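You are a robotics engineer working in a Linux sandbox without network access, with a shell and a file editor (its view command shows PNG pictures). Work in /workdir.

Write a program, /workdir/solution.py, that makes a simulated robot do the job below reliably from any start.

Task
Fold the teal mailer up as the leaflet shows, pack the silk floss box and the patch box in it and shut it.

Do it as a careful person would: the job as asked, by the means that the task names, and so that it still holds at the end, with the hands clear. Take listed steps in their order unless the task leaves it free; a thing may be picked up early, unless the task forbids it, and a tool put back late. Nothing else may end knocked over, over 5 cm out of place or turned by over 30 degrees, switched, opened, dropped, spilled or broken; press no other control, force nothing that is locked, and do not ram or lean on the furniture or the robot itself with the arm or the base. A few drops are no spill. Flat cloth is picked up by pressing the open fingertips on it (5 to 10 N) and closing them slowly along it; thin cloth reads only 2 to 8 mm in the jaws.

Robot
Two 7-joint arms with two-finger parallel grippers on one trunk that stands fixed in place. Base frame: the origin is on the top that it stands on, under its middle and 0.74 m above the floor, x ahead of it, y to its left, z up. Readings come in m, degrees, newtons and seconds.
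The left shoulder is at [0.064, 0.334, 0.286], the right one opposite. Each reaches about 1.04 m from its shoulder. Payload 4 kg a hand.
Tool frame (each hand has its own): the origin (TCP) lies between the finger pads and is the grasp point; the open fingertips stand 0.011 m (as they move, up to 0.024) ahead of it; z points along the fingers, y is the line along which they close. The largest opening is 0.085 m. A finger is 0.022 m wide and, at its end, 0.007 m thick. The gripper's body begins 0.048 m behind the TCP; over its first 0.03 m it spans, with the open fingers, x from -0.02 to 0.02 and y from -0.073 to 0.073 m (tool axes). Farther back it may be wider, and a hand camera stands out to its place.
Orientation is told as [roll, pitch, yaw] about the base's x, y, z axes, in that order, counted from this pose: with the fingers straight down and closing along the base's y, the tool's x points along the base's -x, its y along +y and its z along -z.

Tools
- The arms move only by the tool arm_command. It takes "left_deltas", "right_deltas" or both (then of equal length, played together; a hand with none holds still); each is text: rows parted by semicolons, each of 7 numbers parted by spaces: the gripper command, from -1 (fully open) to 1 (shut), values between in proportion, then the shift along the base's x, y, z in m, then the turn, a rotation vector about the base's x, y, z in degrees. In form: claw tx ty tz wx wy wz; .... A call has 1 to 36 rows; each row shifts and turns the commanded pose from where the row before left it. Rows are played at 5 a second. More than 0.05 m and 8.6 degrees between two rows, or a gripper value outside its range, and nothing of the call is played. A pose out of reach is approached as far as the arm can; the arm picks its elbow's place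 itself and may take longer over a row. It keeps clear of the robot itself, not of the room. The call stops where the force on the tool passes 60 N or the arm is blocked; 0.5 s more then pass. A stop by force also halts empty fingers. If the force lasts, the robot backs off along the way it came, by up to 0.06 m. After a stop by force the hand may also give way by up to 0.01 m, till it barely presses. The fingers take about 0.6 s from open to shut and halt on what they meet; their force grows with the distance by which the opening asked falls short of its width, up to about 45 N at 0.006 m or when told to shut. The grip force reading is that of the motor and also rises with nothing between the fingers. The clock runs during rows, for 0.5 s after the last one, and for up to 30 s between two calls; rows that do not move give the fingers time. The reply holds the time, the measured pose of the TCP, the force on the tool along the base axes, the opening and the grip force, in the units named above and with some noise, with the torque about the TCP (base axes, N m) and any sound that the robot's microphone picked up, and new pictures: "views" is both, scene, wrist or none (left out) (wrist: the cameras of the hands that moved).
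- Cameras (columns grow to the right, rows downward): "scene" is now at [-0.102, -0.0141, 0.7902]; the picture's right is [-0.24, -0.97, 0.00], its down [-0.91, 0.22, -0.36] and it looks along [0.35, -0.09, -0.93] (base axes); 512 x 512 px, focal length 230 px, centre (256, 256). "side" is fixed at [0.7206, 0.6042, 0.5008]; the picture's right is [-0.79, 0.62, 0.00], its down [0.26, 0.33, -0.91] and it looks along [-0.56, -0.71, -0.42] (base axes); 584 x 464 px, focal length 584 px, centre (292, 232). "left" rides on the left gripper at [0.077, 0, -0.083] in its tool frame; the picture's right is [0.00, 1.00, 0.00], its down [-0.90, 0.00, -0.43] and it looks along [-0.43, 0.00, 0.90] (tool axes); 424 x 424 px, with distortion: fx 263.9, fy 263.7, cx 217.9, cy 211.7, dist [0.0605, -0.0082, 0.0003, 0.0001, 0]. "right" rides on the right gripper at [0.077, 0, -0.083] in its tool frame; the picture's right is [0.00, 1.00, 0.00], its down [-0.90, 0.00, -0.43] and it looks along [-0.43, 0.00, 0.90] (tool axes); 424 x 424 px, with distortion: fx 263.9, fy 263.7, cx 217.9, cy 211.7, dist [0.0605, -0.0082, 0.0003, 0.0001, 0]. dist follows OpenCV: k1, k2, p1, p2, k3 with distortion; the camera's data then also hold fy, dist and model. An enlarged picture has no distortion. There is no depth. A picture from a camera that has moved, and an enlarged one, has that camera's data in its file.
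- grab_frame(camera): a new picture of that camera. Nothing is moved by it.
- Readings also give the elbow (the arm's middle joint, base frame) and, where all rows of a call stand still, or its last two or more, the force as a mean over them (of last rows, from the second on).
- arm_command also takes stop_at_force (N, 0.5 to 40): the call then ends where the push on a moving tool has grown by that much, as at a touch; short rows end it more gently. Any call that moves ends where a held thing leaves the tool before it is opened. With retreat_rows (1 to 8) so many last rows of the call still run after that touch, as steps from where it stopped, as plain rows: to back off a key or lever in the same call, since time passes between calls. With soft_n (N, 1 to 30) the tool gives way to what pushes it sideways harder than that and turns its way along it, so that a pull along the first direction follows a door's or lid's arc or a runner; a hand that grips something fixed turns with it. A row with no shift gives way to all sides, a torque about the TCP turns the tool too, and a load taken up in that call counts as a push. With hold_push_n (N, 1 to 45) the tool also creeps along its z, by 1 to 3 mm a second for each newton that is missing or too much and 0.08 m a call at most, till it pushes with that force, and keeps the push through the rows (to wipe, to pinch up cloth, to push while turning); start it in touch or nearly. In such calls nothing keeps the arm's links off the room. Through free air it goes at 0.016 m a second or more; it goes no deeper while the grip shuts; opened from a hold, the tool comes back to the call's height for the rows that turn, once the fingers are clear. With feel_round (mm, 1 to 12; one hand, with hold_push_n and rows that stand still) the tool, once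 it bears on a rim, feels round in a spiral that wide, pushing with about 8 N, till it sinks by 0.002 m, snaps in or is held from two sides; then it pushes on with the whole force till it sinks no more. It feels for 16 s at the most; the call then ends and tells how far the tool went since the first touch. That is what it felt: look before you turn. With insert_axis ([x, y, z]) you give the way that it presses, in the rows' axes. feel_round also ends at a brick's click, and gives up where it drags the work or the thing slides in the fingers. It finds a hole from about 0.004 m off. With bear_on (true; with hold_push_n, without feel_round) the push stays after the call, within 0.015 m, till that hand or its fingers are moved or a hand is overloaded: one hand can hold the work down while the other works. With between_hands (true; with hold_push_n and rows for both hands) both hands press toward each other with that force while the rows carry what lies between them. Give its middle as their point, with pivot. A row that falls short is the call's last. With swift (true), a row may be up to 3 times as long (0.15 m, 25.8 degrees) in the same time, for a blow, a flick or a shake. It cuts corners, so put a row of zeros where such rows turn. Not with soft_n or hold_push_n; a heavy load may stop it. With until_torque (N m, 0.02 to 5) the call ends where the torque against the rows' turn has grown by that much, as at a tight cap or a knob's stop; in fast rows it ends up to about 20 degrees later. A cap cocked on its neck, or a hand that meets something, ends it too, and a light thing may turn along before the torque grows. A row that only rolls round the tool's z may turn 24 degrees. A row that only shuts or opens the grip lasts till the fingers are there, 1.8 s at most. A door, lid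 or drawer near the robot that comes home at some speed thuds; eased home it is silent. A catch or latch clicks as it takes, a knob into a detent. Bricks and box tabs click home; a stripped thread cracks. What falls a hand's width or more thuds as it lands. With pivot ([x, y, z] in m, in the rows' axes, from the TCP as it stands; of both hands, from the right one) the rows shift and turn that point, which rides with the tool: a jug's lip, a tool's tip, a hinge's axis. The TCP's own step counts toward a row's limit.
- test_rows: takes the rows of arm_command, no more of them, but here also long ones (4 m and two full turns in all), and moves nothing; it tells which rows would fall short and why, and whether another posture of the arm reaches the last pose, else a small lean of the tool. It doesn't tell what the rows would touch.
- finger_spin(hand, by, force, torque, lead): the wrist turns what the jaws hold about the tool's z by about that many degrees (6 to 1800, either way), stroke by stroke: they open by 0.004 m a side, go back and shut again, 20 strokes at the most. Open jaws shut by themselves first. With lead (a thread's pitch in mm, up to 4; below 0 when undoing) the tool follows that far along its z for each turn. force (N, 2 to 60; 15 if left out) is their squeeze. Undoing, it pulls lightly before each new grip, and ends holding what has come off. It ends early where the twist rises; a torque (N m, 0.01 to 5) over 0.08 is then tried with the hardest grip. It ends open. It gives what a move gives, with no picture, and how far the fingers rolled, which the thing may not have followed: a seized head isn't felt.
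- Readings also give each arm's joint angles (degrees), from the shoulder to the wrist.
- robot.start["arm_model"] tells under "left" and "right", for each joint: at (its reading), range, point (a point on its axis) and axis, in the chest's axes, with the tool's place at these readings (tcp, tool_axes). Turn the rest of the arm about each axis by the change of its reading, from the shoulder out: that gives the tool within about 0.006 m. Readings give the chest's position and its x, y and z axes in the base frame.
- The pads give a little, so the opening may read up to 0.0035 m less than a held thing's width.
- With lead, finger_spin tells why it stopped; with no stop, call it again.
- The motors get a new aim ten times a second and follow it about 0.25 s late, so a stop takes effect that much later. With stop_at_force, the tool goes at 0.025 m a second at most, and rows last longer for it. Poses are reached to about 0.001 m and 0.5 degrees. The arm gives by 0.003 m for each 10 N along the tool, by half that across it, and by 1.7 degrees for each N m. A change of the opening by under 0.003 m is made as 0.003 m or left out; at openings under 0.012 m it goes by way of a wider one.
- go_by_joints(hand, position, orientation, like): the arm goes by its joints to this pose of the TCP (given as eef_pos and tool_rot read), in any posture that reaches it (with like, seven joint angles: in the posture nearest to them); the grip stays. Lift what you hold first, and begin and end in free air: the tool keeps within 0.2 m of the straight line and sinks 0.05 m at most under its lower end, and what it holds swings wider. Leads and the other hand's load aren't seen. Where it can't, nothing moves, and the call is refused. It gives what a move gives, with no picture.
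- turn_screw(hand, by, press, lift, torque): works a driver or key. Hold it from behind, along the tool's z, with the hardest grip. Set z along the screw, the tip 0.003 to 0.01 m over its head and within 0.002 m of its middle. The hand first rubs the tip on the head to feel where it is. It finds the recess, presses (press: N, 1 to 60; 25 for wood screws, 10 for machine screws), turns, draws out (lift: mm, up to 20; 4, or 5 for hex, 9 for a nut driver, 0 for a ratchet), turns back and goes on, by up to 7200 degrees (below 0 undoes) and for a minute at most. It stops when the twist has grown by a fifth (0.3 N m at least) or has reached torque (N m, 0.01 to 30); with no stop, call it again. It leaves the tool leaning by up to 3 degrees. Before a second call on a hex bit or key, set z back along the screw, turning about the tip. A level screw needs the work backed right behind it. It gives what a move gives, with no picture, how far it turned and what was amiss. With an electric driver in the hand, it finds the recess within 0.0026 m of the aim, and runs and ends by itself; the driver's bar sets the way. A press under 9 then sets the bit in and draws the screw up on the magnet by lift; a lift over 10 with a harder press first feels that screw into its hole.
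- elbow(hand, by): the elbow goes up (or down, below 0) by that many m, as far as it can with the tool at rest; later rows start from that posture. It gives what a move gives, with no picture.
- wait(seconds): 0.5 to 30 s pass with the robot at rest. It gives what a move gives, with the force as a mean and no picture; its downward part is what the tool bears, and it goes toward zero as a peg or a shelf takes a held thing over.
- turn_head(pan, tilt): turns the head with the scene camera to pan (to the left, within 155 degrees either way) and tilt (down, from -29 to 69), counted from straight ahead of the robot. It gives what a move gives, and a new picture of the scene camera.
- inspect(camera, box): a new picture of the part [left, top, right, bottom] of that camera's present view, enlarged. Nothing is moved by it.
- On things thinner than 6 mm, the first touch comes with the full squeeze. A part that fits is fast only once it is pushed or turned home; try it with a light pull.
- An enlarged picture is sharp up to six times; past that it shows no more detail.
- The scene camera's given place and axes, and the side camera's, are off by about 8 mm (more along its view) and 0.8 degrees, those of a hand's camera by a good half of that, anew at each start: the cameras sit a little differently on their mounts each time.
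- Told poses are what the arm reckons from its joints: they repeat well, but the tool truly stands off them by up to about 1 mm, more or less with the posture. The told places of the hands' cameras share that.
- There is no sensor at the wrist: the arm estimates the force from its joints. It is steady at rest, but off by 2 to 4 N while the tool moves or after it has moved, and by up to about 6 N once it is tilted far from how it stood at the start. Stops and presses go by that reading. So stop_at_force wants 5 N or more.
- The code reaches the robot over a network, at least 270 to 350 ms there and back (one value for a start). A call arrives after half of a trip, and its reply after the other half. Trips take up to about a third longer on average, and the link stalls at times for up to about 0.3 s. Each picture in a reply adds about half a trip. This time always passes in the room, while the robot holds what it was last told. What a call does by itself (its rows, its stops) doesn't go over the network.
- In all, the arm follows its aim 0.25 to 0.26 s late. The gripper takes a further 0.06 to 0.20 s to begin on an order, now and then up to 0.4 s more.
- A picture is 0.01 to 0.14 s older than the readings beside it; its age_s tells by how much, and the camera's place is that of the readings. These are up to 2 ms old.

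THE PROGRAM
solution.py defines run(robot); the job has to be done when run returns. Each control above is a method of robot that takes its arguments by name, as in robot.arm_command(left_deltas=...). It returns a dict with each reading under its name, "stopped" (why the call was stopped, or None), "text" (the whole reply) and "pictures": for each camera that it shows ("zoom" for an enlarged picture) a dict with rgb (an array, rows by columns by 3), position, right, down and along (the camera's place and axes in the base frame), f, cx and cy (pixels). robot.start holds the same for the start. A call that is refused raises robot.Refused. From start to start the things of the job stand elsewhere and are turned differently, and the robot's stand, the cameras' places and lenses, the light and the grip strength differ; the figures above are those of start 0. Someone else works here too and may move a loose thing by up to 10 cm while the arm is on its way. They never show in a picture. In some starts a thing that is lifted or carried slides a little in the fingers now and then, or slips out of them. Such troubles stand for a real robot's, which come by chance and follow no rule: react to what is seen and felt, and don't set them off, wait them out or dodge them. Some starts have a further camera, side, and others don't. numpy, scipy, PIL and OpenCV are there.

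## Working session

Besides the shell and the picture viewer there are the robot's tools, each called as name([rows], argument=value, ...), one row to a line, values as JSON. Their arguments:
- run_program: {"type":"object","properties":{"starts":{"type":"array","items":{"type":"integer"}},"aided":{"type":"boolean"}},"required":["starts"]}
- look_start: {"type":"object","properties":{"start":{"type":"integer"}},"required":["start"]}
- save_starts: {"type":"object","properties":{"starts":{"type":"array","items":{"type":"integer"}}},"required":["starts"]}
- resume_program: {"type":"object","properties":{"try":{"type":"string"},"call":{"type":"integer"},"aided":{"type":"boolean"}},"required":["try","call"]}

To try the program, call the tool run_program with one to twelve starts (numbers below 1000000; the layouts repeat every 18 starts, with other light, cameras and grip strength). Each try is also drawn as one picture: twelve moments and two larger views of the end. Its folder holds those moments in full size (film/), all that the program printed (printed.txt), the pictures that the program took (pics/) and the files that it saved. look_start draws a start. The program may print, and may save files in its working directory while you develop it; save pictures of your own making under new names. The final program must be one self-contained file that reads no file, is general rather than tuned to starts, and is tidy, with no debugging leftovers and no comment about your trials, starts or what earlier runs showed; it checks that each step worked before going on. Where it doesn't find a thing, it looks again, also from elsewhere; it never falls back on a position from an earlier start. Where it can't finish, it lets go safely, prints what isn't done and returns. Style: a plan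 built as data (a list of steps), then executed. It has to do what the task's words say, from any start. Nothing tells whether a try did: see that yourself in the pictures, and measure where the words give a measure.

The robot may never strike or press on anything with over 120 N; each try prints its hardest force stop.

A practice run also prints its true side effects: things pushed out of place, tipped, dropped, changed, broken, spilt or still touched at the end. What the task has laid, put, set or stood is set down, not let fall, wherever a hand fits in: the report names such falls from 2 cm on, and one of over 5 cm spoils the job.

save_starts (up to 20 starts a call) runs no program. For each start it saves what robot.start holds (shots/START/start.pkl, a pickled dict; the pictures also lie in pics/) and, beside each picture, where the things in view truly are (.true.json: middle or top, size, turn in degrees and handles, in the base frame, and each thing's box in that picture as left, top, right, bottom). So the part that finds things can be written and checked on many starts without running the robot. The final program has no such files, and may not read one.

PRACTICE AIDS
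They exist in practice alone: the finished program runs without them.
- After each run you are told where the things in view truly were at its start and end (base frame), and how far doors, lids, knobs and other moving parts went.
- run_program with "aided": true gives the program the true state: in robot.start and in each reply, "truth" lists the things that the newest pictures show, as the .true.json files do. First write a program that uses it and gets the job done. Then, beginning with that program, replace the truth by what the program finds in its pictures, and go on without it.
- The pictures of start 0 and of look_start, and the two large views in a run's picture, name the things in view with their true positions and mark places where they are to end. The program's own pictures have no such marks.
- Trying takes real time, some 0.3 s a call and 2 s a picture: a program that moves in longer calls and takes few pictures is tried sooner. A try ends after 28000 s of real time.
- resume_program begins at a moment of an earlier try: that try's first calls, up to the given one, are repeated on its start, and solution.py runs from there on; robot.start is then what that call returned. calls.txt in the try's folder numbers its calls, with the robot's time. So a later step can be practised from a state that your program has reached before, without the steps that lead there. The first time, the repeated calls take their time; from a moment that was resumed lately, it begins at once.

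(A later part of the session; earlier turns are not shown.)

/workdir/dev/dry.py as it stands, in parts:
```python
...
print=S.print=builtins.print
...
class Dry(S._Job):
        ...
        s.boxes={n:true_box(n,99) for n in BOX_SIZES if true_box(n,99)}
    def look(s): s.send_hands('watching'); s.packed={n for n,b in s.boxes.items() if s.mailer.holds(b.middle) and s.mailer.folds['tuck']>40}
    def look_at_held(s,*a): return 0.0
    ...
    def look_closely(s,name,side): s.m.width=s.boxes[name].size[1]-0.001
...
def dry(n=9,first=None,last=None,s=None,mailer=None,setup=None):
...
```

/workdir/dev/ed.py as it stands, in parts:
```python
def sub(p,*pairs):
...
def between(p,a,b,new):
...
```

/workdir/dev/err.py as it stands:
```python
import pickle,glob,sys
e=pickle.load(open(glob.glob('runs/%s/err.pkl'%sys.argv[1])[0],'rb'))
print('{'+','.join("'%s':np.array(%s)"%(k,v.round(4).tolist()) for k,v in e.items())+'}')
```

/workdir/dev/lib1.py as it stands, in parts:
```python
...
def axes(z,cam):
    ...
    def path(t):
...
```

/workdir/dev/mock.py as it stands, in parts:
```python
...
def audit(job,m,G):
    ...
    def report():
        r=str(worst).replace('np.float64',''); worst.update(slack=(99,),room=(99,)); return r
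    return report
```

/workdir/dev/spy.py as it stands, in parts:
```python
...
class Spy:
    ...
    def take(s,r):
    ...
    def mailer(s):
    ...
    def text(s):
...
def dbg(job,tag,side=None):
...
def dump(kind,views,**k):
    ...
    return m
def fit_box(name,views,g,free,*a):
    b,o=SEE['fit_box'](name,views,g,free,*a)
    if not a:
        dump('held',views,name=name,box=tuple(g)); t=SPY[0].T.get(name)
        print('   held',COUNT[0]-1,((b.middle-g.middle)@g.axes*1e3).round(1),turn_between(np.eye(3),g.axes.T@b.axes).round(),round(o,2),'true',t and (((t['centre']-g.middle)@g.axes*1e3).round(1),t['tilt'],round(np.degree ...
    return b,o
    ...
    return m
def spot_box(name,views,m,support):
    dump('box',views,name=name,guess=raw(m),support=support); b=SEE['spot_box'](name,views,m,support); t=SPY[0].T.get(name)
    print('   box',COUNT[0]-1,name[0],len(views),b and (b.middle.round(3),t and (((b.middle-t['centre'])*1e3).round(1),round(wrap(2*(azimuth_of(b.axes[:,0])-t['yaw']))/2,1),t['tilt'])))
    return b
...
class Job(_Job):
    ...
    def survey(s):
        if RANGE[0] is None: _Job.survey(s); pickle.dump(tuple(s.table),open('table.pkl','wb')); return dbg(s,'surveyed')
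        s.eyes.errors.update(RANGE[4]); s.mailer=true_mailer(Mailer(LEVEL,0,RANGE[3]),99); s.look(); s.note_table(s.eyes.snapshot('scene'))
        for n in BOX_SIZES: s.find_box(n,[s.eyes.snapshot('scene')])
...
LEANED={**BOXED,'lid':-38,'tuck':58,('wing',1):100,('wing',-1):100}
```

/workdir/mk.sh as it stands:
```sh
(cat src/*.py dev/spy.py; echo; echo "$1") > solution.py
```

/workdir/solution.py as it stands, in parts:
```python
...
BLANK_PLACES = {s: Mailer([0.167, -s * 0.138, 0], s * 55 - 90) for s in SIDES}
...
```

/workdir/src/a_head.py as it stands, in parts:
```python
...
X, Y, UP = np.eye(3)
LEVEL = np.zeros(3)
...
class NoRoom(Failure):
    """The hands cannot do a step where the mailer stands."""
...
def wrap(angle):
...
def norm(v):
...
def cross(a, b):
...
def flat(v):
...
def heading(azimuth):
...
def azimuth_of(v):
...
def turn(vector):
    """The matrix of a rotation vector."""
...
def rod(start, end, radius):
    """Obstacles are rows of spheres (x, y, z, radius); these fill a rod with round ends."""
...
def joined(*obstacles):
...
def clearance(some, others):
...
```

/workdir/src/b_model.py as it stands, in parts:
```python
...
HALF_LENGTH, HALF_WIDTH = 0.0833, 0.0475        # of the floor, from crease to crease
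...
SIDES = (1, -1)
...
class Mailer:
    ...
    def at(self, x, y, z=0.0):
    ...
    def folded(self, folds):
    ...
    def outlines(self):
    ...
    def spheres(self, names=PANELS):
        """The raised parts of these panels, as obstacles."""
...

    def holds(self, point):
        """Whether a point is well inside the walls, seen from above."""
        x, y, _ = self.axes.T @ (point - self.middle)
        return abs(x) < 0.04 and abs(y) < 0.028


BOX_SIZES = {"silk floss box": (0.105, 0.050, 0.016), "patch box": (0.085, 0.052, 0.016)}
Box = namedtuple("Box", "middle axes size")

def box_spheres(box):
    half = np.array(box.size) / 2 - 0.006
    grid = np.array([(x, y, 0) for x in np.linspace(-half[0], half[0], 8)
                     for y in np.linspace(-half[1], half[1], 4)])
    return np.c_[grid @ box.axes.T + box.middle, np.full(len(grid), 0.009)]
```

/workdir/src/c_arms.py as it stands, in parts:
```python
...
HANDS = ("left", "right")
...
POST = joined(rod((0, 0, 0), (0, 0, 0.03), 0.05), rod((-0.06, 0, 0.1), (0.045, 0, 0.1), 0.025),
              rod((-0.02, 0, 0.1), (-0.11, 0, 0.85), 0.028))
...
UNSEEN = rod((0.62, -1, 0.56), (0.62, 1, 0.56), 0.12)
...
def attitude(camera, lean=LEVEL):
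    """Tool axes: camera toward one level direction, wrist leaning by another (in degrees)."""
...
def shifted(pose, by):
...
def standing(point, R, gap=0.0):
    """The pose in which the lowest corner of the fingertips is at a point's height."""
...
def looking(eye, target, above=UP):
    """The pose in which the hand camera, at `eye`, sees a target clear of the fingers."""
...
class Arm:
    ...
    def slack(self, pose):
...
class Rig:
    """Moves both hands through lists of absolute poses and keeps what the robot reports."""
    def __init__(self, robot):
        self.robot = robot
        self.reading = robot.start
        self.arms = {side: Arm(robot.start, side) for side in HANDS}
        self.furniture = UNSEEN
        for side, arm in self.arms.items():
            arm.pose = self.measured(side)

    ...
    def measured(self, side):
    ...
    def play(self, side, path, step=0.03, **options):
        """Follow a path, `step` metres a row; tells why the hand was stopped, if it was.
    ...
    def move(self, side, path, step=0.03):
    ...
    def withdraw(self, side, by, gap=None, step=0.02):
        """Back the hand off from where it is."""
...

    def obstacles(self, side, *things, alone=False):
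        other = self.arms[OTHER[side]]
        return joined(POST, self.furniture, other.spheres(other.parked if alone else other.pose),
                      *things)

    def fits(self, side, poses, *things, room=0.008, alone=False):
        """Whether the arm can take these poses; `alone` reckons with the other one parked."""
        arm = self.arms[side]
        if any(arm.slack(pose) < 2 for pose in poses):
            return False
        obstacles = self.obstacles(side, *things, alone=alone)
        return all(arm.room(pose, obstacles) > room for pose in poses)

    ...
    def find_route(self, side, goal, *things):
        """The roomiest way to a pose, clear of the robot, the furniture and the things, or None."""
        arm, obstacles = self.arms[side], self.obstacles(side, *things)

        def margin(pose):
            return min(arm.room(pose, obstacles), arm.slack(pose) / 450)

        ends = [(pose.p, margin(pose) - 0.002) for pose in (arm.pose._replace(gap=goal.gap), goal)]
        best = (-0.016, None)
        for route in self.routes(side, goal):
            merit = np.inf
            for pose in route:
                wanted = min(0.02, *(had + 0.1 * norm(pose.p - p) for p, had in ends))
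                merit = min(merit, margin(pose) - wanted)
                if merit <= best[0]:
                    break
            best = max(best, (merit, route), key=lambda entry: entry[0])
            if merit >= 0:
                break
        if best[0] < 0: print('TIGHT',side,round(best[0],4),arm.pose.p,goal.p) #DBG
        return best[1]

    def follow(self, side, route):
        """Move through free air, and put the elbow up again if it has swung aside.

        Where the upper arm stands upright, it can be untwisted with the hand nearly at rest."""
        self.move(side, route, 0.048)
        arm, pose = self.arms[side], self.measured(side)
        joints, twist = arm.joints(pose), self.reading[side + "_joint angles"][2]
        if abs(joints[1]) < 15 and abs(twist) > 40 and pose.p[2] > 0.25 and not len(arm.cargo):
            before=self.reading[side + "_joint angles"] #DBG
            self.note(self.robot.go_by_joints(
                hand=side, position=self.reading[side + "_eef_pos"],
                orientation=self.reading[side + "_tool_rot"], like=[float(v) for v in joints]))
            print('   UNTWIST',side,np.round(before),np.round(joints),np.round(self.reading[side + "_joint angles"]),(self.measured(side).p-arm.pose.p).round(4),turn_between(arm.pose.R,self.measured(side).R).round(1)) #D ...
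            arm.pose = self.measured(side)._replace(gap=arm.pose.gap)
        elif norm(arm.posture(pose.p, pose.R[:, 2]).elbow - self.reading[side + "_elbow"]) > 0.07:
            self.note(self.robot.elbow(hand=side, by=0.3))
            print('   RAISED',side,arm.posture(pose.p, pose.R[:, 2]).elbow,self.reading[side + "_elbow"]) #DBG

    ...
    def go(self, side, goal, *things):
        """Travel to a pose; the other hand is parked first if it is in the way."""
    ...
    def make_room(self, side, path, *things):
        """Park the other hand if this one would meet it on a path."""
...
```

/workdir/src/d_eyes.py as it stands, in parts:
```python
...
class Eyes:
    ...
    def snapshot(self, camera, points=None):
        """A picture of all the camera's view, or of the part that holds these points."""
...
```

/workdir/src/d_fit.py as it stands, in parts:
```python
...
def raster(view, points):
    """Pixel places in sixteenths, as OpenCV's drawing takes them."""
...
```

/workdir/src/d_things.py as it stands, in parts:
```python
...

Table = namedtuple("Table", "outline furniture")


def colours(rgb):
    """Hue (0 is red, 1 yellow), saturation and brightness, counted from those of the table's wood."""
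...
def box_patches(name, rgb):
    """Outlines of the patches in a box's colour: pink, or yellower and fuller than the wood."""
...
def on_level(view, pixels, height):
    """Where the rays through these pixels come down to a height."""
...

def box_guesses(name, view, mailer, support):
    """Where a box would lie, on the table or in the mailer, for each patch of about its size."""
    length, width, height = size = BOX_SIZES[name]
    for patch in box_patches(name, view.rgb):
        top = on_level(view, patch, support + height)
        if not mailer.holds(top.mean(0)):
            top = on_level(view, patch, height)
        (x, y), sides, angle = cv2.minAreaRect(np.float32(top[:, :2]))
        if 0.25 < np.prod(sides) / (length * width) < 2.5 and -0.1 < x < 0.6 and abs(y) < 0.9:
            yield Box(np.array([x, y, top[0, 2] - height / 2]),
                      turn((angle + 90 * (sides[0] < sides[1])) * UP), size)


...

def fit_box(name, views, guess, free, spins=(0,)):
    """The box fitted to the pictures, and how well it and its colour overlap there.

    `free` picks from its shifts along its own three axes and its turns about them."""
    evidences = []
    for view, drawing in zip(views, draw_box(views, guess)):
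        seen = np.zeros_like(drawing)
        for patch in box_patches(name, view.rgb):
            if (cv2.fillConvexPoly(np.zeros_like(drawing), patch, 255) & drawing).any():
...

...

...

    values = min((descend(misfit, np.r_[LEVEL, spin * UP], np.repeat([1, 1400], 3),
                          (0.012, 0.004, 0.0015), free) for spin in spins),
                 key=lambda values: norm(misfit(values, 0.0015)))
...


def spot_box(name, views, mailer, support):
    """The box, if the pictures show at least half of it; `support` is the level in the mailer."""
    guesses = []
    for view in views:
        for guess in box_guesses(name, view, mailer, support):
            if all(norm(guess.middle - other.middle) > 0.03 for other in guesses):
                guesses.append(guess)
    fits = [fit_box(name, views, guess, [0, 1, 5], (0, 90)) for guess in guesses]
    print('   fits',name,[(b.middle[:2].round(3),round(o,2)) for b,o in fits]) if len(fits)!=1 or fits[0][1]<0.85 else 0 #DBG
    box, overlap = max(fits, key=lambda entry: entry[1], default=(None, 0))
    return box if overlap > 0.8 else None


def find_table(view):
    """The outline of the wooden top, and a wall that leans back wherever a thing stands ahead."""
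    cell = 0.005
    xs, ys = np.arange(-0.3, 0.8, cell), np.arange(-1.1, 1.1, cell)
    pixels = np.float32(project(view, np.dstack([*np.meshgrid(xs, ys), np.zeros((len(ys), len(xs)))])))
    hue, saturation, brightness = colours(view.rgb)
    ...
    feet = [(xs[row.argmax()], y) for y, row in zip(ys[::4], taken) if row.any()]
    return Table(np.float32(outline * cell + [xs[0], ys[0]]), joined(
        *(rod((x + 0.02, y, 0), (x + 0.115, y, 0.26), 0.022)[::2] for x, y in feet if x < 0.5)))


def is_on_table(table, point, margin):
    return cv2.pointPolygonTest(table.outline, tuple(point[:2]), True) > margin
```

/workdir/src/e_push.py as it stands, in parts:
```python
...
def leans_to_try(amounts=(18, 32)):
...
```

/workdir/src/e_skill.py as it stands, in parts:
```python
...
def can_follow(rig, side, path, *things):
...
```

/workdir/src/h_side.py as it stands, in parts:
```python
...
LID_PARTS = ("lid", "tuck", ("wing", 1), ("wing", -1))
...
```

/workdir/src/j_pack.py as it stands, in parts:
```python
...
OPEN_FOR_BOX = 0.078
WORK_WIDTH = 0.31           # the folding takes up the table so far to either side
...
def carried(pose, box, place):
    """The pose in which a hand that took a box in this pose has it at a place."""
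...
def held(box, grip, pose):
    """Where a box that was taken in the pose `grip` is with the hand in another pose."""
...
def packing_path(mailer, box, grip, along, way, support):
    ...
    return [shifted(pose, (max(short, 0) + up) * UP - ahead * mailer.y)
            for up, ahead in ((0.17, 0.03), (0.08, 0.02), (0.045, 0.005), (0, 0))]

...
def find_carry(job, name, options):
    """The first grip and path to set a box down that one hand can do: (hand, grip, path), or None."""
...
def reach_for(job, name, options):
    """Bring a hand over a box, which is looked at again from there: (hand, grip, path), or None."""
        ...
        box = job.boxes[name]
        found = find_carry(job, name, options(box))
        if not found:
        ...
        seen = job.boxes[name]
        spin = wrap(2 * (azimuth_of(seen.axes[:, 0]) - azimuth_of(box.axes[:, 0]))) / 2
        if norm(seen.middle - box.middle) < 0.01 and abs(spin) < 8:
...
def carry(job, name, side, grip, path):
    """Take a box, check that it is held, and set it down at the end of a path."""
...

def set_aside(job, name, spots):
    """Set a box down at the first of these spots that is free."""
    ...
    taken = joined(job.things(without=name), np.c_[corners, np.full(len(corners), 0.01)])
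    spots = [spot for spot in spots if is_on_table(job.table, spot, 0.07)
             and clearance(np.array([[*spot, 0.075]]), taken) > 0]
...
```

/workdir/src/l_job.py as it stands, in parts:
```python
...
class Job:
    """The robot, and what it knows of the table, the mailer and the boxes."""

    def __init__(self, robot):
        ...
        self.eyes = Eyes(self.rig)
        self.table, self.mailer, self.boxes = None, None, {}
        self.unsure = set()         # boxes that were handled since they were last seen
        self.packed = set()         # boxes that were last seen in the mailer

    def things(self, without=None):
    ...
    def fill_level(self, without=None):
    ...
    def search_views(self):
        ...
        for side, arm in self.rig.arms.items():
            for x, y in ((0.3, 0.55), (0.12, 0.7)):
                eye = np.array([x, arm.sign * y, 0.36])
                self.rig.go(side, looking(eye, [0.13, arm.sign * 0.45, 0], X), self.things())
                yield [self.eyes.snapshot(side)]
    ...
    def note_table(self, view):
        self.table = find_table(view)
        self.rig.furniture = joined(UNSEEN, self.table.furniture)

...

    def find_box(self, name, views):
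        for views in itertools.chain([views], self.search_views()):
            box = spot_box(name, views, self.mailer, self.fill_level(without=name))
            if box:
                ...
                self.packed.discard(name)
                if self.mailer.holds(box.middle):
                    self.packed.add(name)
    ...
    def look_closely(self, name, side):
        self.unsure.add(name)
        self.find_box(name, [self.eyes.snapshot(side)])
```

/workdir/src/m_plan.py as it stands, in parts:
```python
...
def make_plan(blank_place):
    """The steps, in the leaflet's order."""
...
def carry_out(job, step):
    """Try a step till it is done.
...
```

```bash
cd /workdir && python3 - <<'E'
import sys,re; sys.path.insert(0,'dev')
from ed import *
sub('src/c_arms.py','''        self.furniture = UNSEEN
''','''        self.furniture, self.table_outline = UNSEEN, None
''','''    def obstacles(self, side''','''    def over_table(self, point):
        """How far inside the table's edges a point is, seen from above."""
        return cv2.pointPolygonTest(self.table_outline, tuple(point[:2]), True)

    def obstacles(self, side''','''        """The roomiest way to a pose, clear of the robot, the furniture and the things, or None."""
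''','''        """The roomiest way to a pose, clear of the robot, the furniture and the things, or None.

        What the hand carries stays well over the table if it can."""
''','''            return min(arm.room(pose, obstacles), arm.slack(pose) / 450)
''','''            room = min(arm.room(pose, obstacles), arm.slack(pose) / 450)
            if len(arm.cargo):
                inside = self.over_table(pose.p + pose.R @ arm.cargo[:, :3].mean(0))
                room = min(room, max(0.006, 0.006 + inside / 6))
            return room
''','self.move(side, route, 0.048)\n        arm, pose = self.arms[side], self.measured(side)\n','''arm = self.arms[side]
        self.move(side, route, 0.03 if len(arm.cargo) else 0.048)
        pose = self.measured(side)
''')
sub('src/d_things.py','Table = namedtuple("Table", "outline furniture")\n\n\n','','return Table(np.float32(outline * cell + [xs[0], ys[0]]), joined(\n        *(rod((x + 0.02, y, 0), (x + 0.115, y, 0.26), 0.022)[::2] for x, y in feet if x < 0.5)))',
'return np.float32(outline * cell + [xs[0], ys[0]]), joined(\n        *(rod((x + 0.02, y, 0), (x + 0.115, y, 0.26), 0.022)[::2] for x, y in feet if x < 0.5))')
between('src/d_things.py','def is_on_table',None,'')
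sub('src/j_pack.py','is_on_table(job.table, spot, 0.07)','job.rig.over_table(spot) > 0.07')
sub('src/l_job.py','''        self.table = find_table(view)
        self.rig.furniture = joined(UNSEEN, self.table.furniture)''','''        self.rig.table_outline, standing_ahead = find_table(view)
        self.rig.furniture = joined(UNSEEN, standing_ahead)''','self.table, self.mailer, self.boxes = None, None, {}','self.mailer, self.boxes = None, {}','what it knows of the table, the mailer','what it knows of the mailer',
'''        self.unsure.add(name)
        self.find_box(name, [self.eyes.snapshot(side)])''','''        self.find_box(name, [self.eyes.snapshot(side)])''','''    def find_box(self, name, views):
''','''    def find_box(self, name, views):
        self.unsure.add(name)
''','for x, y in ((0.3, 0.55), (0.12, 0.7)):\n                eye = np.array([x, arm.sign * y, 0.36])\n                self.rig.go(side, looking(eye, [0.13, arm.sign * 0.45, 0], X), self.things())',
'for x, y, aim in ((0.3, 0.55, 0.45), (0.12, 0.7, 0.45), (0.2, 0.7, 0.75)):\n                eye = np.array([x, arm.sign * y, 0.36])\n                self.rig.go(side, looking(eye, [0.13, arm.sign * aim, 0], X), self.things())')
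sub('dev/spy.py','pickle.dump(tuple(s.table)','pickle.dump((s.rig.table_outline,s.rig.furniture)')
E
cat dev/w.py; cat > dev/t8.py <<'E'
from dry import *
import pickle
S.print=lambda *a: builtins.print(*a) if a[0] in('box','TIGHT') or 'trouble' in str(a[0]) else 0
_fr=Rig.find_route
def fr(s,side,goal,*th):
    t=time.time(); r=_fr(s,side,goal,*th); a=s.arms[side]
    if r and len(a.cargo):
        c=np.array([p.p+p.R@a.cargo[:,:3].mean(0) for p in r]); print('   carry',c[0].round(2),c[-1].round(2),'maxx %.3f maxz %.2f inside %.3f room %.3f n %d %.1fs'%(c[:,0].max(),c[:,2].max(),min(map(s.over_table,c)),min(a.room(p,s.obstacles(side,*th)) for p in r),len(r),time.time()-t))
    return r
Rig.find_route=fr
for n in map(int,sys.argv[1:]):
    print('--',n); job=Dry(n); job.look(); plan=make_plan(BLANK_PLACES[int(job.mailer.middle[1]>0)])
    try:
        for st in plan[:2]: carry_out(job,st); job.m.width=0
        job.mailer=plan[-1].places[0].folded(LEANED); job.look()
        for st in plan[-3:-1]: carry_out(job,st); job.m.width=0
    except Failure as e: print('FAIL',e)
E
sh mk.sh ""; export OMP_NUM_THREADS=1 OPENBLAS_NUM_THREADS=1; python3 dev/t8.py 0 1 2 3 4 5 6 7 8 > v/o1.txt 2>&1 & python3 dev/t8.py 9 10 11 12 13 14 15 16 17 > v/o2.txt 2>&1; wait; cat v/o1.txt v/o2.txt | grep -v "^box" | cut -c1-130
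```

```text
from dry import *
def wall(job):
    feet=[(0.295,-0.41),(0.385,-0.17),(0.39,0),(0.385,0.17),(0.295,0.41)]
    job.rig.furniture=joined(*(rod((a[0]+0.38*z+0.02,a[1],z),(b[0]+0.38*z+0.02,b[1],z),0.02) for a,b in zip(feet,feet[1:]) for z in np.arange(0.01,0.27,0.03)))
dry(int(sys.argv[1]),setup=wall if len(sys.argv)>2 else None)
-- 0
   carry [0.17 0.26 0.12] [ 0.18 -0.56  0.09] maxx 0.226 maxz 0.23 inside 0.104 room 0.027 n 26 0.3s
   carry [ 0.2  -0.37  0.12] [ 0.22 -0.05  0.19] maxx 0.216 maxz 0.31 inside 0.106 room 0.032 n 16 0.2s
   carry [ 0.18 -0.56  0.12] [ 0.22 -0.05  0.2 ] maxx 0.216 maxz 0.26 inside 0.106 room 0.035 n 21 0.3s
-- 1
   carry [0.18 0.08 0.09] [ 0.18 -0.68  0.09] maxx 0.230 maxz 0.25 inside 0.099 room 0.034 n 26 1.7s
   carry [ 0.14 -0.56  0.12] [ 0.22 -0.05  0.19] maxx 0.216 maxz 0.26 inside 0.118 room 0.026 n 21 0.2s
   carry [ 0.19 -0.68  0.12] [ 0.22 -0.05  0.2 ] maxx 0.216 maxz 0.22 inside 0.108 room 0.045 n 22 1.4s
-- 2
   carry [ 0.18 -0.27  0.11] [ 0.18 -0.56  0.09] maxx 0.234 maxz 0.16 inside 0.081 room 0.051 n 13 0.4s
TIGHT right -0.0005 [ 0.1607 -0.5815  0.1084] [ 0.2031 -0.0236  0.2156]
   carry [ 0.18 -0.56  0.12] [ 0.22 -0.05  0.19] maxx 0.249 maxz 0.26 inside 0.081 room 0.067 n 21 1.9s
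   carry [0.18 0.35 0.1 ] [0.2  0.16 0.09] maxx 0.223 maxz 0.10 inside 0.107 room 0.038 n 11 0.1s
   carry [0.2  0.12 0.11] [ 0.22 -0.05  0.2 ] maxx 0.216 maxz 0.20 inside 0.114 room 0.055 n 6 0.0s
-- 3
   carry [0.14 0.11 0.12] [ 0.18 -0.56  0.09] maxx 0.233 maxz 0.18 inside 0.224 room 0.045 n 23 0.2s
   carry [ 0.18 -0.56  0.1 ] [ 0.22 -0.05  0.19] maxx 0.352 maxz 0.19 inside 0.250 room 0.059 n 18 0.1s
   carry [ 0.14 -0.68  0.1 ] [ 0.22 -0.05  0.2 ] maxx 0.322 maxz 0.20 inside 0.211 room 0.067 n 20 0.2s
-- 4
   carry [0.17 0.38 0.09] [0.18 0.48 0.09] maxx 0.180 maxz 0.09 inside 0.120 room 0.018 n 4 0.0s
   carry [ 0.19 -0.41  0.12] [ 0.22 -0.05  0.19] maxx 0.229 maxz 0.31 inside 0.101 room 0.021 n 20 0.3s
   carry [0.18 0.48 0.12] [ 0.22 -0.05  0.2 ] maxx 0.216 maxz 0.26 inside 0.114 room 0.024 n 21 0.3s
-- 5
   carry [ 0.06 -0.11  0.1 ] [ 0.18 -0.39  0.09] maxx 0.218 maxz 0.10 inside 0.075 room 0.021 n 11 0.0s
   carry [0.11 0.62 0.1 ] [0.22 0.05 0.19] maxx 0.371 maxz 0.19 inside 0.192 room 0.038 n 20 0.2s
   carry [ 0.18 -0.35  0.1 ] [0.22 0.05 0.2 ] maxx 0.216 maxz 0.20 inside 0.115 room 0.021 n 11 0.0s
-- 6
TIGHT left -0.0034 [ 0.1347 -0.1436  0.1079] [0.1927 0.5444 0.1079]
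   carry [ 0.12 -0.13  0.12] [0.18 0.56 0.09] maxx 0.248 maxz 0.26 inside 0.099 room 0.052 n 28 2.2s
   carry [0.19 0.56 0.11] [0.22 0.05 0.19] maxx 0.243 maxz 0.26 inside 0.099 room 0.055 n 19 0.6s
   carry [0.21 0.39 0.12] [ 0.2  -0.16  0.09] maxx 0.210 maxz 0.26 inside 0.134 room 0.051 n 24 0.3s
   carry [ 0.2  -0.13  0.11] [0.22 0.05 0.2 ] maxx 0.216 maxz 0.20 inside 0.134 room 0.062 n 6 0.0s
-- 7
   carry [0.1  0.21 0.1 ] [0.18 0.39 0.09] maxx 0.242 maxz 0.22 inside 0.140 room 0.040 n 13 0.2s
   carry [0.18 0.39 0.1 ] [ 0.22 -0.05  0.19] maxx 0.264 maxz 0.19 inside 0.140 room 0.032 n 13 0.1s
   carry [ 0.11 -0.58  0.1 ] [ 0.22 -0.05  0.2 ] maxx 0.354 maxz 0.20 inside 0.188 room 0.032 n 20 0.1s
-- 8
   carry [ 0.09 -0.2   0.12] [0.18 0.56 0.09] maxx 0.223 maxz 0.18 inside 0.172 room 0.023 n 25 0.2s
   carry [0.18 0.37 0.12] [ 0.2  -0.16  0.09] maxx 0.268 maxz 0.18 inside 0.253 room 0.022 n 20 0.1s
   carry [ 0.2  -0.13  0.1 ] [0.22 0.05 0.19] maxx 0.216 maxz 0.19 inside 0.267 room 0.026 n 10 0.1s
   carry [0.18 0.56 0.1 ] [0.22 0.05 0.2 ] maxx 0.271 maxz 0.20 inside 0.242 room 0.035 n 16 0.1s
-- 9
   carry [ 0.19 -0.27  0.1 ] [0.18 0.56 0.09] maxx 0.244 maxz 0.31 inside 0.095 room 0.027 n 32 1.0s
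   carry [0.18 0.56 0.12] [0.22 0.05 0.19] maxx 0.216 maxz 0.26 inside 0.122 room 0.048 n 20 0.2s
   carry [0.19 0.39 0.12] [ 0.2  -0.16  0.09] maxx 0.204 maxz 0.27 inside 0.132 room 0.035 n 23 0.9s
   carry [ 0.2  -0.13  0.11] [0.22 0.05 0.2 ] maxx 0.216 maxz 0.20 inside 0.122 room 0.044 n 6 0.0s
-- 10
   carry [ 0.24 -0.02  0.12] [ 0.18 -0.78  0.09] maxx 0.235 maxz 0.24 inside 0.085 room 0.030 n 28 0.7s
   carry [ 0.16 -0.61  0.11] [ 0.22 -0.05  0.19] maxx 0.230 maxz 0.27 inside 0.105 room 0.057 n 23 0.5s
   carry [ 0.19 -0.77  0.12] [ 0.22 -0.05  0.2 ] maxx 0.216 maxz 0.22 inside 0.085 room 0.036 n 24 1.6s
-- 11
   carry [ 0.24 -0.2   0.11] [0.18 0.56 0.09] maxx 0.236 maxz 0.22 inside 0.088 room 0.041 n 28 0.9s
   carry [0.18 0.56 0.12] [0.22 0.05 0.19] maxx 0.216 maxz 0.22 inside 0.103 room 0.022 n 20 1.6s
TIGHT left -0.0033 [0.0624 0.5648 0.1076] [0.2067 0.0299 0.2207]
   carry [0.05 0.55 0.12] [0.22 0.05 0.2 ] maxx 0.232 maxz 0.26 inside 0.083 room 0.017 n 21 3.2s
-- 12
   carry [0.19 0.22 0.12] [ 0.18 -0.56  0.09] maxx 0.253 maxz 0.18 inside 0.200 room 0.027 n 26 0.2s
   carry [ 0.17 -0.31  0.1 ] [0.18 0.48 0.09] maxx 0.335 maxz 0.10 inside 0.145 room 0.016 n 22 0.1s
   carry [ 0.18 -0.56  0.1 ] [ 0.22 -0.05  0.19] maxx 0.337 maxz 0.19 inside 0.200 room 0.056 n 19 0.1s
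   carry [0.18 0.48 0.1 ] [ 0.22 -0.05  0.2 ] maxx 0.359 maxz 0.20 inside 0.145 room 0.033 n 17 0.1s
-- 13
   carry [ 0.14 -0.15  0.12] [0.18 0.68 0.09] maxx 0.220 maxz 0.26 inside 0.106 room 0.031 n 31 0.4s
   carry [0.19 0.67 0.1 ] [0.22 0.05 0.19] maxx 0.242 maxz 0.26 inside 0.084 room 0.058 n 21 0.7s
   carry [0.2  0.44 0.13] [ 0.2  -0.16  0.09] maxx 0.200 maxz 0.28 inside 0.126 room 0.032 n 24 0.7s
   carry [ 0.2  -0.13  0.11] [0.22 0.05 0.2 ] maxx 0.216 maxz 0.20 inside 0.113 room 0.046 n 6 0.0s
-- 14
   carry [0.19 0.25 0.11] [ 0.18 -0.56  0.09] maxx 0.249 maxz 0.22 inside 0.200 room 0.020 n 28 0.9s
   carry [ 0.03 -0.21  0.1 ] [0.18 0.48 0.09] maxx 0.274 maxz 0.10 inside 0.112 room 0.021 n 20 0.1s
   carry [ 0.18 -0.56  0.12] [0.22 0.05 0.19] maxx 0.391 maxz 0.19 inside 0.188 room 0.020 n 21 0.2s
   carry [0.18 0.48 0.1 ] [0.22 0.05 0.2 ] maxx 0.320 maxz 0.20 inside 0.149 room 0.076 n 16 0.1s
-- 15
   carry [0.09 0.12 0.12] [ 0.18 -0.48  0.09] maxx 0.217 maxz 0.18 inside 0.161 room 0.022 n 23 0.2s
   carry [ 0.18 -0.48  0.12] [ 0.22 -0.05  0.19] maxx 0.270 maxz 0.19 inside 0.250 room 0.030 n 16 0.2s
   carry [ 0.09 -0.55  0.12] [0.2  0.16 0.09] maxx 0.254 maxz 0.26 inside 0.161 room 0.038 n 29 2.0s
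   carry [0.2  0.13 0.1 ] [ 0.22 -0.05  0.2 ] maxx 0.216 maxz 0.20 inside 0.270 room 0.051 n 7 0.0s
-- 16
TIGHT left -0.0053 [ 0.1231 -0.1445  0.1079] [0.1614 0.5675 0.1079]
   carry [ 0.13 -0.16  0.12] [0.18 0.56 0.09] maxx 0.228 maxz 0.26 inside 0.052 room 0.024 n 28 1.1s
TIGHT left -0.003 [0.1532 0.5708 0.1084] [0.228  0.0669 0.2156]
   carry [0.18 0.56 0.12] [0.22 0.05 0.19] maxx 0.216 maxz 0.34 inside 0.064 room 0.017 n 23 2.2s
TIGHT right -0.0023 [0.2076 0.3505 0.1076] [0.2244 0.0606 0.2207]
   carry [0.21 0.37 0.12] [0.22 0.05 0.2 ] maxx 0.216 maxz 0.32 inside 0.064 room 0.022 n 14 1.0s
-- 17
   carry [0.26 0.01 0.1 ] [ 0.18 -0.56  0.09] maxx 0.381 maxz 0.10 inside 0.255 room 0.035 n 17 0.1s
   carry [ 0.18 -0.56  0.1 ] [ 0.22 -0.05  0.19] maxx 0.343 maxz 0.19 inside 0.255 room 0.061 n 19 0.1s
   carry [ 0.2 -0.4  0.1] [ 0.22 -0.05  0.2 ] maxx 0.277 maxz 0.20 inside 0.271 room 0.035 n 12 0.1s
```

```bash
cd /workdir && grep "^== pack\|^== shut" runs/088_start22/log.txt runs/088_start29/log.txt; sh mk.sh "RANGE[:]=-3,None,-1,LEANED,$(python3 dev/err.py 088_start22)
def run(robot):
    job=Job(robot); job.survey(); rig=job.rig; rng=np.random.default_rng(1)
    for k in range(10):
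        name=list(BOX_SIZES)[k%2]; sg=-1 if k%2==0 else 1
        try:
            found=reach_for(job,name,partial(table_options,spots=[np.array([0.2,sg*y,0]) for y in (0.5,0.45,0.55)]))
            side,grip,path=found; box=job.boxes[name]; job.unsure.add(name)
            sq=[p._replace(gap=grip.gap-0.007) for p in (grip,shifted(grip,0.08*UP),*path)]
            rig.move(side,[p._replace(gap=OPEN_FOR_BOX) for p in sq[1::-1]],0.02); rig.move(side,sq[:1]*4,0.02); rig.arms[side].take(box_spheres(box),grip); rig.move(side,sq[1:2],0.02)
            top=shifted(sq[2],rng.uniform(0.1,0.22)*UP); top=top._replace(R=turn(rng.normal(0,14,3))@top.R)
            rig.go(side,top,job.things(without=name)); rig.arms[side].take(joined(),grip); b=held(box,grip,top)
            rig.move(side,[top._replace(gap=0.07)]*3); job.look(); t=job.robot.T[name]
            print('DROP',name,b.middle.round(3),'tilt %.0f'%np.degrees(np.arccos(b.axes[2,2])),'->',t['centre'],t['yaw'],t['tilt'])
        except Exception as e:
            print('DROP EXC',repr(e),job.robot.T[name]); rig.let_go()
"
```

```text
runs/088_start22/log.txt:== pack the silk floss box 546
runs/088_start22/log.txt:== pack the patch box 562
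runs/088_start22/log.txt:== shut the lid 579
runs/088_start29/log.txt:== pack the silk floss box 526
runs/088_start29/log.txt:== pack the patch box 546
runs/088_start29/log.txt:== shut the lid 562
```

resume_program(try="runs/088_start22", call=546, aided=true)

```text
start 22: the program ran to its end; ended at 1609 s after 144 calls; force stops 0; side effects: gift patches was dropped, not set down; gift floss was dropped, not set down; picture: runs/089_start22/film.png
truly, at the start (base frame, m): teal mailer middle [0.166, -0.089, 0.002], turned 97.0 degrees; silk floss box middle [0.177, -0.412, 0.008], turned -105.0 degrees; teal mailer inside top [0.162, -0.09, 0.003], turned 97.0 degrees; patch box middle [0.168, 0.343, 0.008], turned -126.0 degrees; teal mailer front wall middle [0.241, -0.08, 0.002], turned to 0.0 degrees (shut 90.0, open 0.0); teal mailer right front ear middle [0.227, 0.02, 0.002], turned to -0.0 degrees (shut 90.0, open 0.0); teal mailer left front ear middle [0.253, -0.179, 0.002], turned to -0.0 degrees (shut 90.0, open 0.0); teal mailer right outer wall middle [0.152, 0.022, 0.002], turned to -0.0 degrees (shut 90.0, open 0.0); teal mailer right wall top middle [0.148, 0.054, 0.002], turned to -0.0 degrees (shut 90.0, open 0.0); teal mailer right inner wall middle [0.144, 0.084, 0.002], turned to -0.0 degrees (shut 90.0, open 0.0); teal mailer left outer wall middle [0.18, -0.2, 0.002], turned to -0.0 degrees (shut 90.0, open 0.0); teal mailer left wall top middle [0.184, -0.232, 0.002], turned to -0.0 degrees (shut 90.0, open 0.0); teal mailer back wall middle [0.091, -0.099, 0.002], turned to -0.0 degrees (shut 90.0, open 0.0); teal mailer right back ear middle [0.08, 0.001, 0.002], turned to 0.0 degrees (shut 90.0, open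 0.0); teal mailer left inner wall middle [0.188, -0.263, 0.002], turned to -0.0 degrees (shut 90.0, open 0.0); teal mailer left back ear middle [0.105, -0.198, 0.002], turned to 0.0 degrees (shut 90.0, open 0.0)
truly, at the end (base frame, m): teal mailer middle [0.196, 0.058, 0.002], turned 61.0 degrees; silk floss box middle [0.185, -0.453, 0.008], turned -61.0 degrees; teal mailer inside top [0.192, 0.06, 0.003], turned 61.0 degrees; patch box middle [0.194, 0.46, 0.008], turned -42.0 degrees; teal mailer right lid wing middle [0.178, 0.146, 0.107], turned to 101.0 degrees (shut 90.0, open 0.0); teal mailer tuck flap middle [0.115, 0.103, 0.155], turned to 58.4 degrees (shut 90.0, open 0.0); teal mailer right wall top middle [0.235, 0.128, 0.058], turned to 94.7 degrees (shut 90.0, open 0.0); teal mailer lid middle [0.131, 0.094, 0.095], turned to -37.1 degrees (shut 90.0, open 0.0); teal mailer right outer wall middle [0.236, 0.131, 0.03], turned to 89.5 degrees (shut 90.0, open 0.0); teal mailer right inner wall middle [0.233, 0.125, 0.03], turned to 84.5 degrees (shut 90.0, open 0.0); teal mailer right back ear middle [0.212, 0.141, 0.028], turned to 89.4 degrees (shut 90.0, open 0.0); teal mailer right front ear middle [0.258, 0.115, 0.029], turned to 89.4 degrees (shut 90.0, open 0.0); teal mailer left lid wing middle [0.112, 0.027, 0.107], turned to 101.1 degrees (shut 90.0, open 0.0); teal mailer back wall middle [0.155, 0.081, 0.03], turned to 90.6 degrees (shut 90.0, open 0.0); teal mailer front wall middle [0.237, 0.035, 0.03], turned to 89.9 degrees (shut 90.0, open 0.0); teal mailer left wall top middle [0.157, -0.012, 0.058], turned to 94.7 degrees (shut 90.0, open 0.0)
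truly, parts that move: teal mailer front wall turns from 90 (shut) to 0 (open) degrees: 0 at the start, 0 to 150.6 on the way, 89.9 at the end; teal mailer right front ear turns from 90 (shut) to 0 (open) degrees: -0 at the start, -48.4 to 170.7 on the way, 89.4 at the end; teal mailer left front ear turns from 90 (shut) to 0 (open) degrees: -0 at the start, -44.2 to 161.4 on the way, 89.4 at the end; teal mailer right outer wall turns from 90 (shut) to 0 (open) degrees: -0 at the start, -0.1 to 90.6 on the way, 89.5 at the end; teal mailer right wall top turns from 90 (shut) to 0 (open) degrees: -0 at the start, -0 to 95 on the way, 94.7 at the end; teal mailer right inner wall turns from 90 (shut) to 0 (open) degrees: -0 at the start, -0.8 to 110.9 on the way, 84.5 at the end; teal mailer left outer wall turns from 90 (shut) to 0 (open) degrees: -0 at the start, -5.4 to 90.5 on the way, 89.5 at the end; teal mailer left wall top turns from 90 (shut) to 0 (open) degrees: -0 at the start, -0 to 94.8 on the way, 94.7 at the end
```

```bash
cd /workdir && grep "DROP" runs/089_start22/log.txt | cut -c1-200; grep -c None runs/089_start22/log.txt; grep "   box" runs/089_start22/log.txt | sed 's/np.float64//g;s/array//g' | grep -v ", 0))$" | head
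```

```text
DROP EXC Failure('the left hand was stopped: out of reach') {'name': 'silk floss box', 'centre': [0.172, -0.375, 0.131], 'size': [0.105, 0.05, 0.016], 'yaw': -101.0, 'tilt': 2, 'foot_top_z': [0.122, 0
DROP patch box [0.205 0.501 0.223] tilt 10 -> [0.206, 0.507, 0.008] -105.0 0
DROP silk floss box [ 0.204 -0.499  0.252] tilt 4 -> [0.205, -0.478, 0.008] -101.0 0
DROP patch box [0.201 0.5   0.228] tilt 7 -> [0.204, 0.499, 0.008] -110.0 0
DROP silk floss box [ 0.206 -0.502  0.204] tilt 12 -> [0.206, -0.508, 0.008] -117.0 0
DROP patch box [0.191 0.499 0.278] tilt 18 -> [0.182, 0.491, 0.008] -80.0 0
DROP silk floss box [ 0.198 -0.508  0.314] tilt 27 -> [0.197, -0.511, 0.008] -73.0 0
DROP patch box [0.185 0.502 0.209] tilt 30 -> [0.197, 0.515, 0.008] -79.0 0
DROP silk floss box [ 0.198 -0.487  0.274] tilt 30 -> [0.185, -0.453, 0.008] -61.0 0
DROP patch box [0.199 0.491 0.249] tilt 23 -> [0.194, 0.46, 0.008] -42.0 0
6
   box 2 p 1 None
   box 9 s 3 None
   box 13 s 3 None
   box 20 s 3 None
   box 27 s 3 None
   box 34 s 3 None
```

```bash
cd /workdir && python3 - <<'E'
import sys,re; sys.path.insert(0,'dev')
from ed import *
between('src/b_model.py','    def holds(self','BOX_SIZES =','''    def local(self, points):
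        return (points - self.middle) @ self.axes

    def surrounds(self, point, margin=0.0):
        """Whether a point is so far inside the walls, seen from above."""
        return all(abs(self.local(point)[:2]) < np.array([HALF_LENGTH, HALF_WIDTH]) - margin)


''')
sub('src/b_model.py','''def box_spheres(box):''','''def box_corners(box):
    half = np.array(box.size) / 2
    return (list(itertools.product(SIDES, repeat=3)) * half) @ box.axes.T + box.middle


def lies_flat(box, support):
    return abs(box_corners(box)[:, 2].max() - support - box.size[2]) < 0.008


def spin_to(box, direction):
    """The least turn that lays a box along a direction."""
    return wrap(2 * (azimuth_of(direction) - azimuth_of(box.axes[:, 0]))) / 2


def box_spheres(box):''')
between('src/d_things.py','def box_guesses','def fit_box','''def box_guesses(name, views, support):
    """Where a box would lie on a support of that height, for each patch of about its size."""
    length, width, height = size = BOX_SIZES[name]
    guesses = []
    for view in views:
        for patch in box_patches(name, view.rgb):
            top = on_level(view, patch, support + height)
            (x, y), sides, angle = cv2.minAreaRect(np.float32(top[:, :2]))
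            middle = np.array([x, y, support + height / 2])
            if (0.25 < np.prod(sides) / (length * width) < 2.5 and -0.1 < x < 0.6 and abs(y) < 0.95
                    and all(norm(middle - other.middle) > 0.03 for other in guesses)):
                guesses.append(Box(middle, turn((angle + 90 * (sides[0] < sides[1])) * UP), size))
    return guesses


def draw_box(views, box):
    corners = box_corners(box)
    for view in views:
        ahead = (corners - view.position) @ view.axes[2] > 0.03
        yield cv2.fillConvexPoly(np.zeros(view.rgb.shape[:2], np.uint8),
                                 cv2.convexHull(raster(view, corners)), 255 * int(ahead.all()), shift=4)


''')
sub('src/d_things.py','def fit_box(name, views, guess, free, spins=(0,)):','def fit_box(name, views, guess, free, turns=(LEVEL,)):',
'''`free` picks from its shifts along its own three axes and its turns about them."""''','''`free` picks from its shifts along its own three axes and its turns about them;
    the fit is begun from each of the `turns`."""''',
'np.r_[LEVEL, spin * UP]','np.r_[LEVEL, begin]','for spin in spins)','for begin in turns)')
between('src/d_things.py','def spot_box','def find_table','''def spot_box(name, views, mailer, support):
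    """The box as the pictures show it, or None; `support` is the level in the mailer.

    If it is not plainly lying there or on the table, it may be leaning on the mailer."""
    fits = [fit_box(name, views, guess, [0, 1, 5], (LEVEL, 90 * UP))
            for level in (0, support) for guess in box_guesses(name, views, level)
            if mailer.surrounds(guess.middle, 0.012) == (level > 0)]
    if len(views) > 1 and all(overlap < 0.95 for _, overlap in fits):
        for guess in box_guesses(name, views, 0.03):
            if mailer.surrounds(guess.middle, -0.06):
                box, overlap = fit_box(name, views, guess, None, (LEVEL, 50 * X, -50 * X, 90 * UP))
                fits.append((box, overlap - 0.04))
    print('   fits',name,[(b.middle.round(3),round(b.axes[2,2],2),round(o,2)) for b,o in fits]) if len(fits)!=1 or fits[0][1]<0.85 else 0 #DBG
    box, overlap = max(fits, key=lambda entry: entry[1], default=(None, 0))
    return box if overlap > 0.8 else None


''')
sub('src/l_job.py','if self.mailer.holds(box.middle):','if is_snug(box, self.mailer):','# boxes that were last seen in the mailer','# boxes that were last seen in their place in the mailer')
sub('src/j_pack.py','spin = wrap(2 * (azimuth_of(seen.axes[:, 0]) - azimuth_of(box.axes[:, 0]))) / 2','spin = spin_to(box, seen.axes[:, 0])')
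between('src/j_pack.py','def set_aside',None,'''def slide_box(job, name, middle, spin):
    """Press two fingertips on a box and draw it to a place; one that leans comes down on the way."""
    rig, box = job.rig, job.boxes[name]
    top = box.middle + min(np.divide(box.size, 2 * abs(box.axes[2]) + 1e-6)) * UP
    across = cross(UP, box.axes[:, 0])
    obstacles = joined(job.mailer.spheres(LID_PARTS))
    for lean, side, facing in itertools.product(leans_to_try((10, 20, 32, 42)), HANDS, SIDES):
        first = standing(top, attitude(facing * across, lean), 0.03)
        last = standing(middle + box.size[2] / 2 * UP, turn(spin * UP) @ first.R, 0.03)
        path = [shifted(first, 0.09 * UP), shifted(first, 0.012 * UP), first, last]
        if can_follow(rig, side, path, obstacles):
            print('slide',name,side,lean.round(),top.round(3),middle.round(3),round(spin)) #DBG
            rig.make_room(side, path, job.things())
            rig.go(side, path[0], job.things())
            job.unsure.add(name)
            rig.move(side, path[1:2])
            rig.play(side, [shifted(pose, -0.003 * UP) for pose in path[2:]], 0.005, stop_at_force=25)
            dbg(job,'slid',side) #DBG
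            rig.withdraw(side, 0.09 * UP)
            return
    raise NoRoom(f"no hand can reach the {name}")


def taken_room(job, name):
    """What a box on the table has to keep off."""
    corners = np.vstack(list(job.mailer.outlines().values()))
    return joined(job.things(without=name), np.c_[corners, np.full(len(corners), 0.01)])


def slide_clear(job, name):
    """Slide a box that no hand can take to where it has more room."""
    rig, box = job.rig, job.boxes[name]
    taken = joined(taken_room(job, name), POST, rig.furniture, *(arm.base for arm in rig.arms.values()))
    places = [flat(box.middle) + 0.05 * heading(azimuth) + box.size[2] / 2 * UP
              for azimuth in range(0, 360, 20)]
    slide_box(job, name, max(places, key=lambda place: min(
        clearance(box_spheres(box._replace(middle=place)), taken), rig.over_table(place) - 0.02)), 0)


def set_aside(job, name, spots):
    """Set a box down at the first of these spots that is free."""
    spots = [spot for spot in spots if job.rig.over_table(spot) > 0.07
             and clearance(np.array([[*spot, 0.075]]), taken_room(job, name)) > 0]
    found = reach_for(job, name, partial(table_options, spots=spots))
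    if found:
        carry(job, name, *found)
        job.look_closely(name, found[0])
    else:
        slide_clear(job, name)


def is_out_of_the_way(job, name):
    return abs(box_spheres(job.boxes[name])[:, 1]).min() > WORK_WIDTH


def clear_away(job, name):
    side = np.sign(job.boxes[name].middle[1])
    set_aside(job, name, [np.array([x, s * y, 0]) for x in (0.18, 0.25, 0.05)
                          for y in (0.56, 0.48, 0.68, 0.39, 0.78) for s in (side, -side)])


def is_snug(box, mailer):
    """Whether a box is in the mailer and leaves room for the lid, its wings and its tuck flap."""
    x, y, z = mailer.local(box_corners(box)).T
    return abs(x).max() < 0.063 and y.min() > -0.04 and y.max() < 0.05 and z.max() < 0.048


def is_packed(job, name):
    return name in job.packed


def pack(job, name):
    """Put a box in the mailer; if no upright hand can take it, it is first brought nearer."""
    mailer, box, support = job.mailer, job.boxes[name], job.fill_level()
    if mailer.surrounds(box.middle):
        slide_box(job, name, mailer.at(0, 0, support + box.size[2] / 2), spin_to(box, mailer.x))
    elif found := reach_for(job, name, partial(packing_options, mailer, support=support)):
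        carry(job, name, *found)
    else:
        y = mailer.middle[1]
        set_aside(job, name, [np.array([0.2, y - np.sign(y) * by, 0]) for by in (0.22, 0.3, -0.22)])


''')
sub('src/j_pack.py','found = find_carry(job, name, options(box))','found = lies_flat(box, 0) and find_carry(job, name, options(box))','((0.17, 0.03), (0.08, 0.02), (0.045, 0.005), (0, 0))','((0.17, 0.012), (0.08, 0.014), (0.045, 0.005), (0, 0))')
sub('dev/dry.py',"s.mailer.holds(b.middle)","is_snug(b,s.mailer)")
E
python3 --version
cat >> dev/spy.py <<'E'
def drop(job,name,off,rot=LEVEL):
    """dev: take a box, hold it at `off` (mailer frame) over the mailer, and open"""
    rig=job.rig
    side,grip,path=reach_for(job,name,partial(packing_options,job.mailer,support=job.fill_level())); box=job.boxes[name]; job.unsure.add(name)
    sq=[p._replace(gap=grip.gap-0.007) for p in (grip,shifted(grip,0.08*UP),*path)]
    rig.move(side,[p._replace(gap=OPEN_FOR_BOX) for p in sq[1::-1]],0.02); rig.move(side,sq[:1]*4,0.02); rig.arms[side].take(box_spheres(box),grip); rig.move(side,sq[1:2],0.02)
    rig.go(side,sq[2],job.things(without=name)); b=held(box,grip,sq[2]); b=Box(job.mailer.at(*off),turn(job.mailer.axes@rot)@b.axes,b.size); top=carried(grip,box,b)._replace(gap=sq[2].gap)
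    rig.move(side,[top]); rig.arms[side].take(joined(),grip); rig.move(side,[top._replace(gap=0.07)]*3+[shifted(top,0.05*UP)._replace(gap=0.07)])
    try: job.look()
    finally: state(job,name,'DROP')
def state(job,name,tag):
    t=job.robot.T[name]; m=job.robot.mailer(); b=job.boxes[name]
    print(tag,name,'true',(m.local(t['centre'])*1e3).round(),round(wrap(2*(t['yaw']-m.yaw))/2),'tilt',t['tilt'],'seen',(m.local(b.middle)*1e3).round(),-round(spin_to(b,m.x)),'tilt %.0f'%np.degrees(np.arccos(abs(b.axes[2,2]))),name in job.packed)
def drop_test(robot,*offs):
    job=Job(robot); job.survey(); plan=make_plan(BLANK_PLACES[1])
    for name,step,off in zip(BOX_SIZES,plan[-3:],offs):
        if off: drop(job,name,*off)
        def act(job,f=step.action): f(job); job.look(); state(job,name,'AFTER')
        carry_out(job,step._replace(action=act))
    carry_out(job,plan[-1]); print('END',job.robot.text())
E
sh mk.sh "RANGE[:]=-3,None,-1,LEANED,$(python3 dev/err.py 088_start22)
def run(robot): drop_test(robot,((0.0,-0.03,0.19),),((0.02,-0.035,0.17),15*UP))
"
```

```text
Python 3.13.15
```

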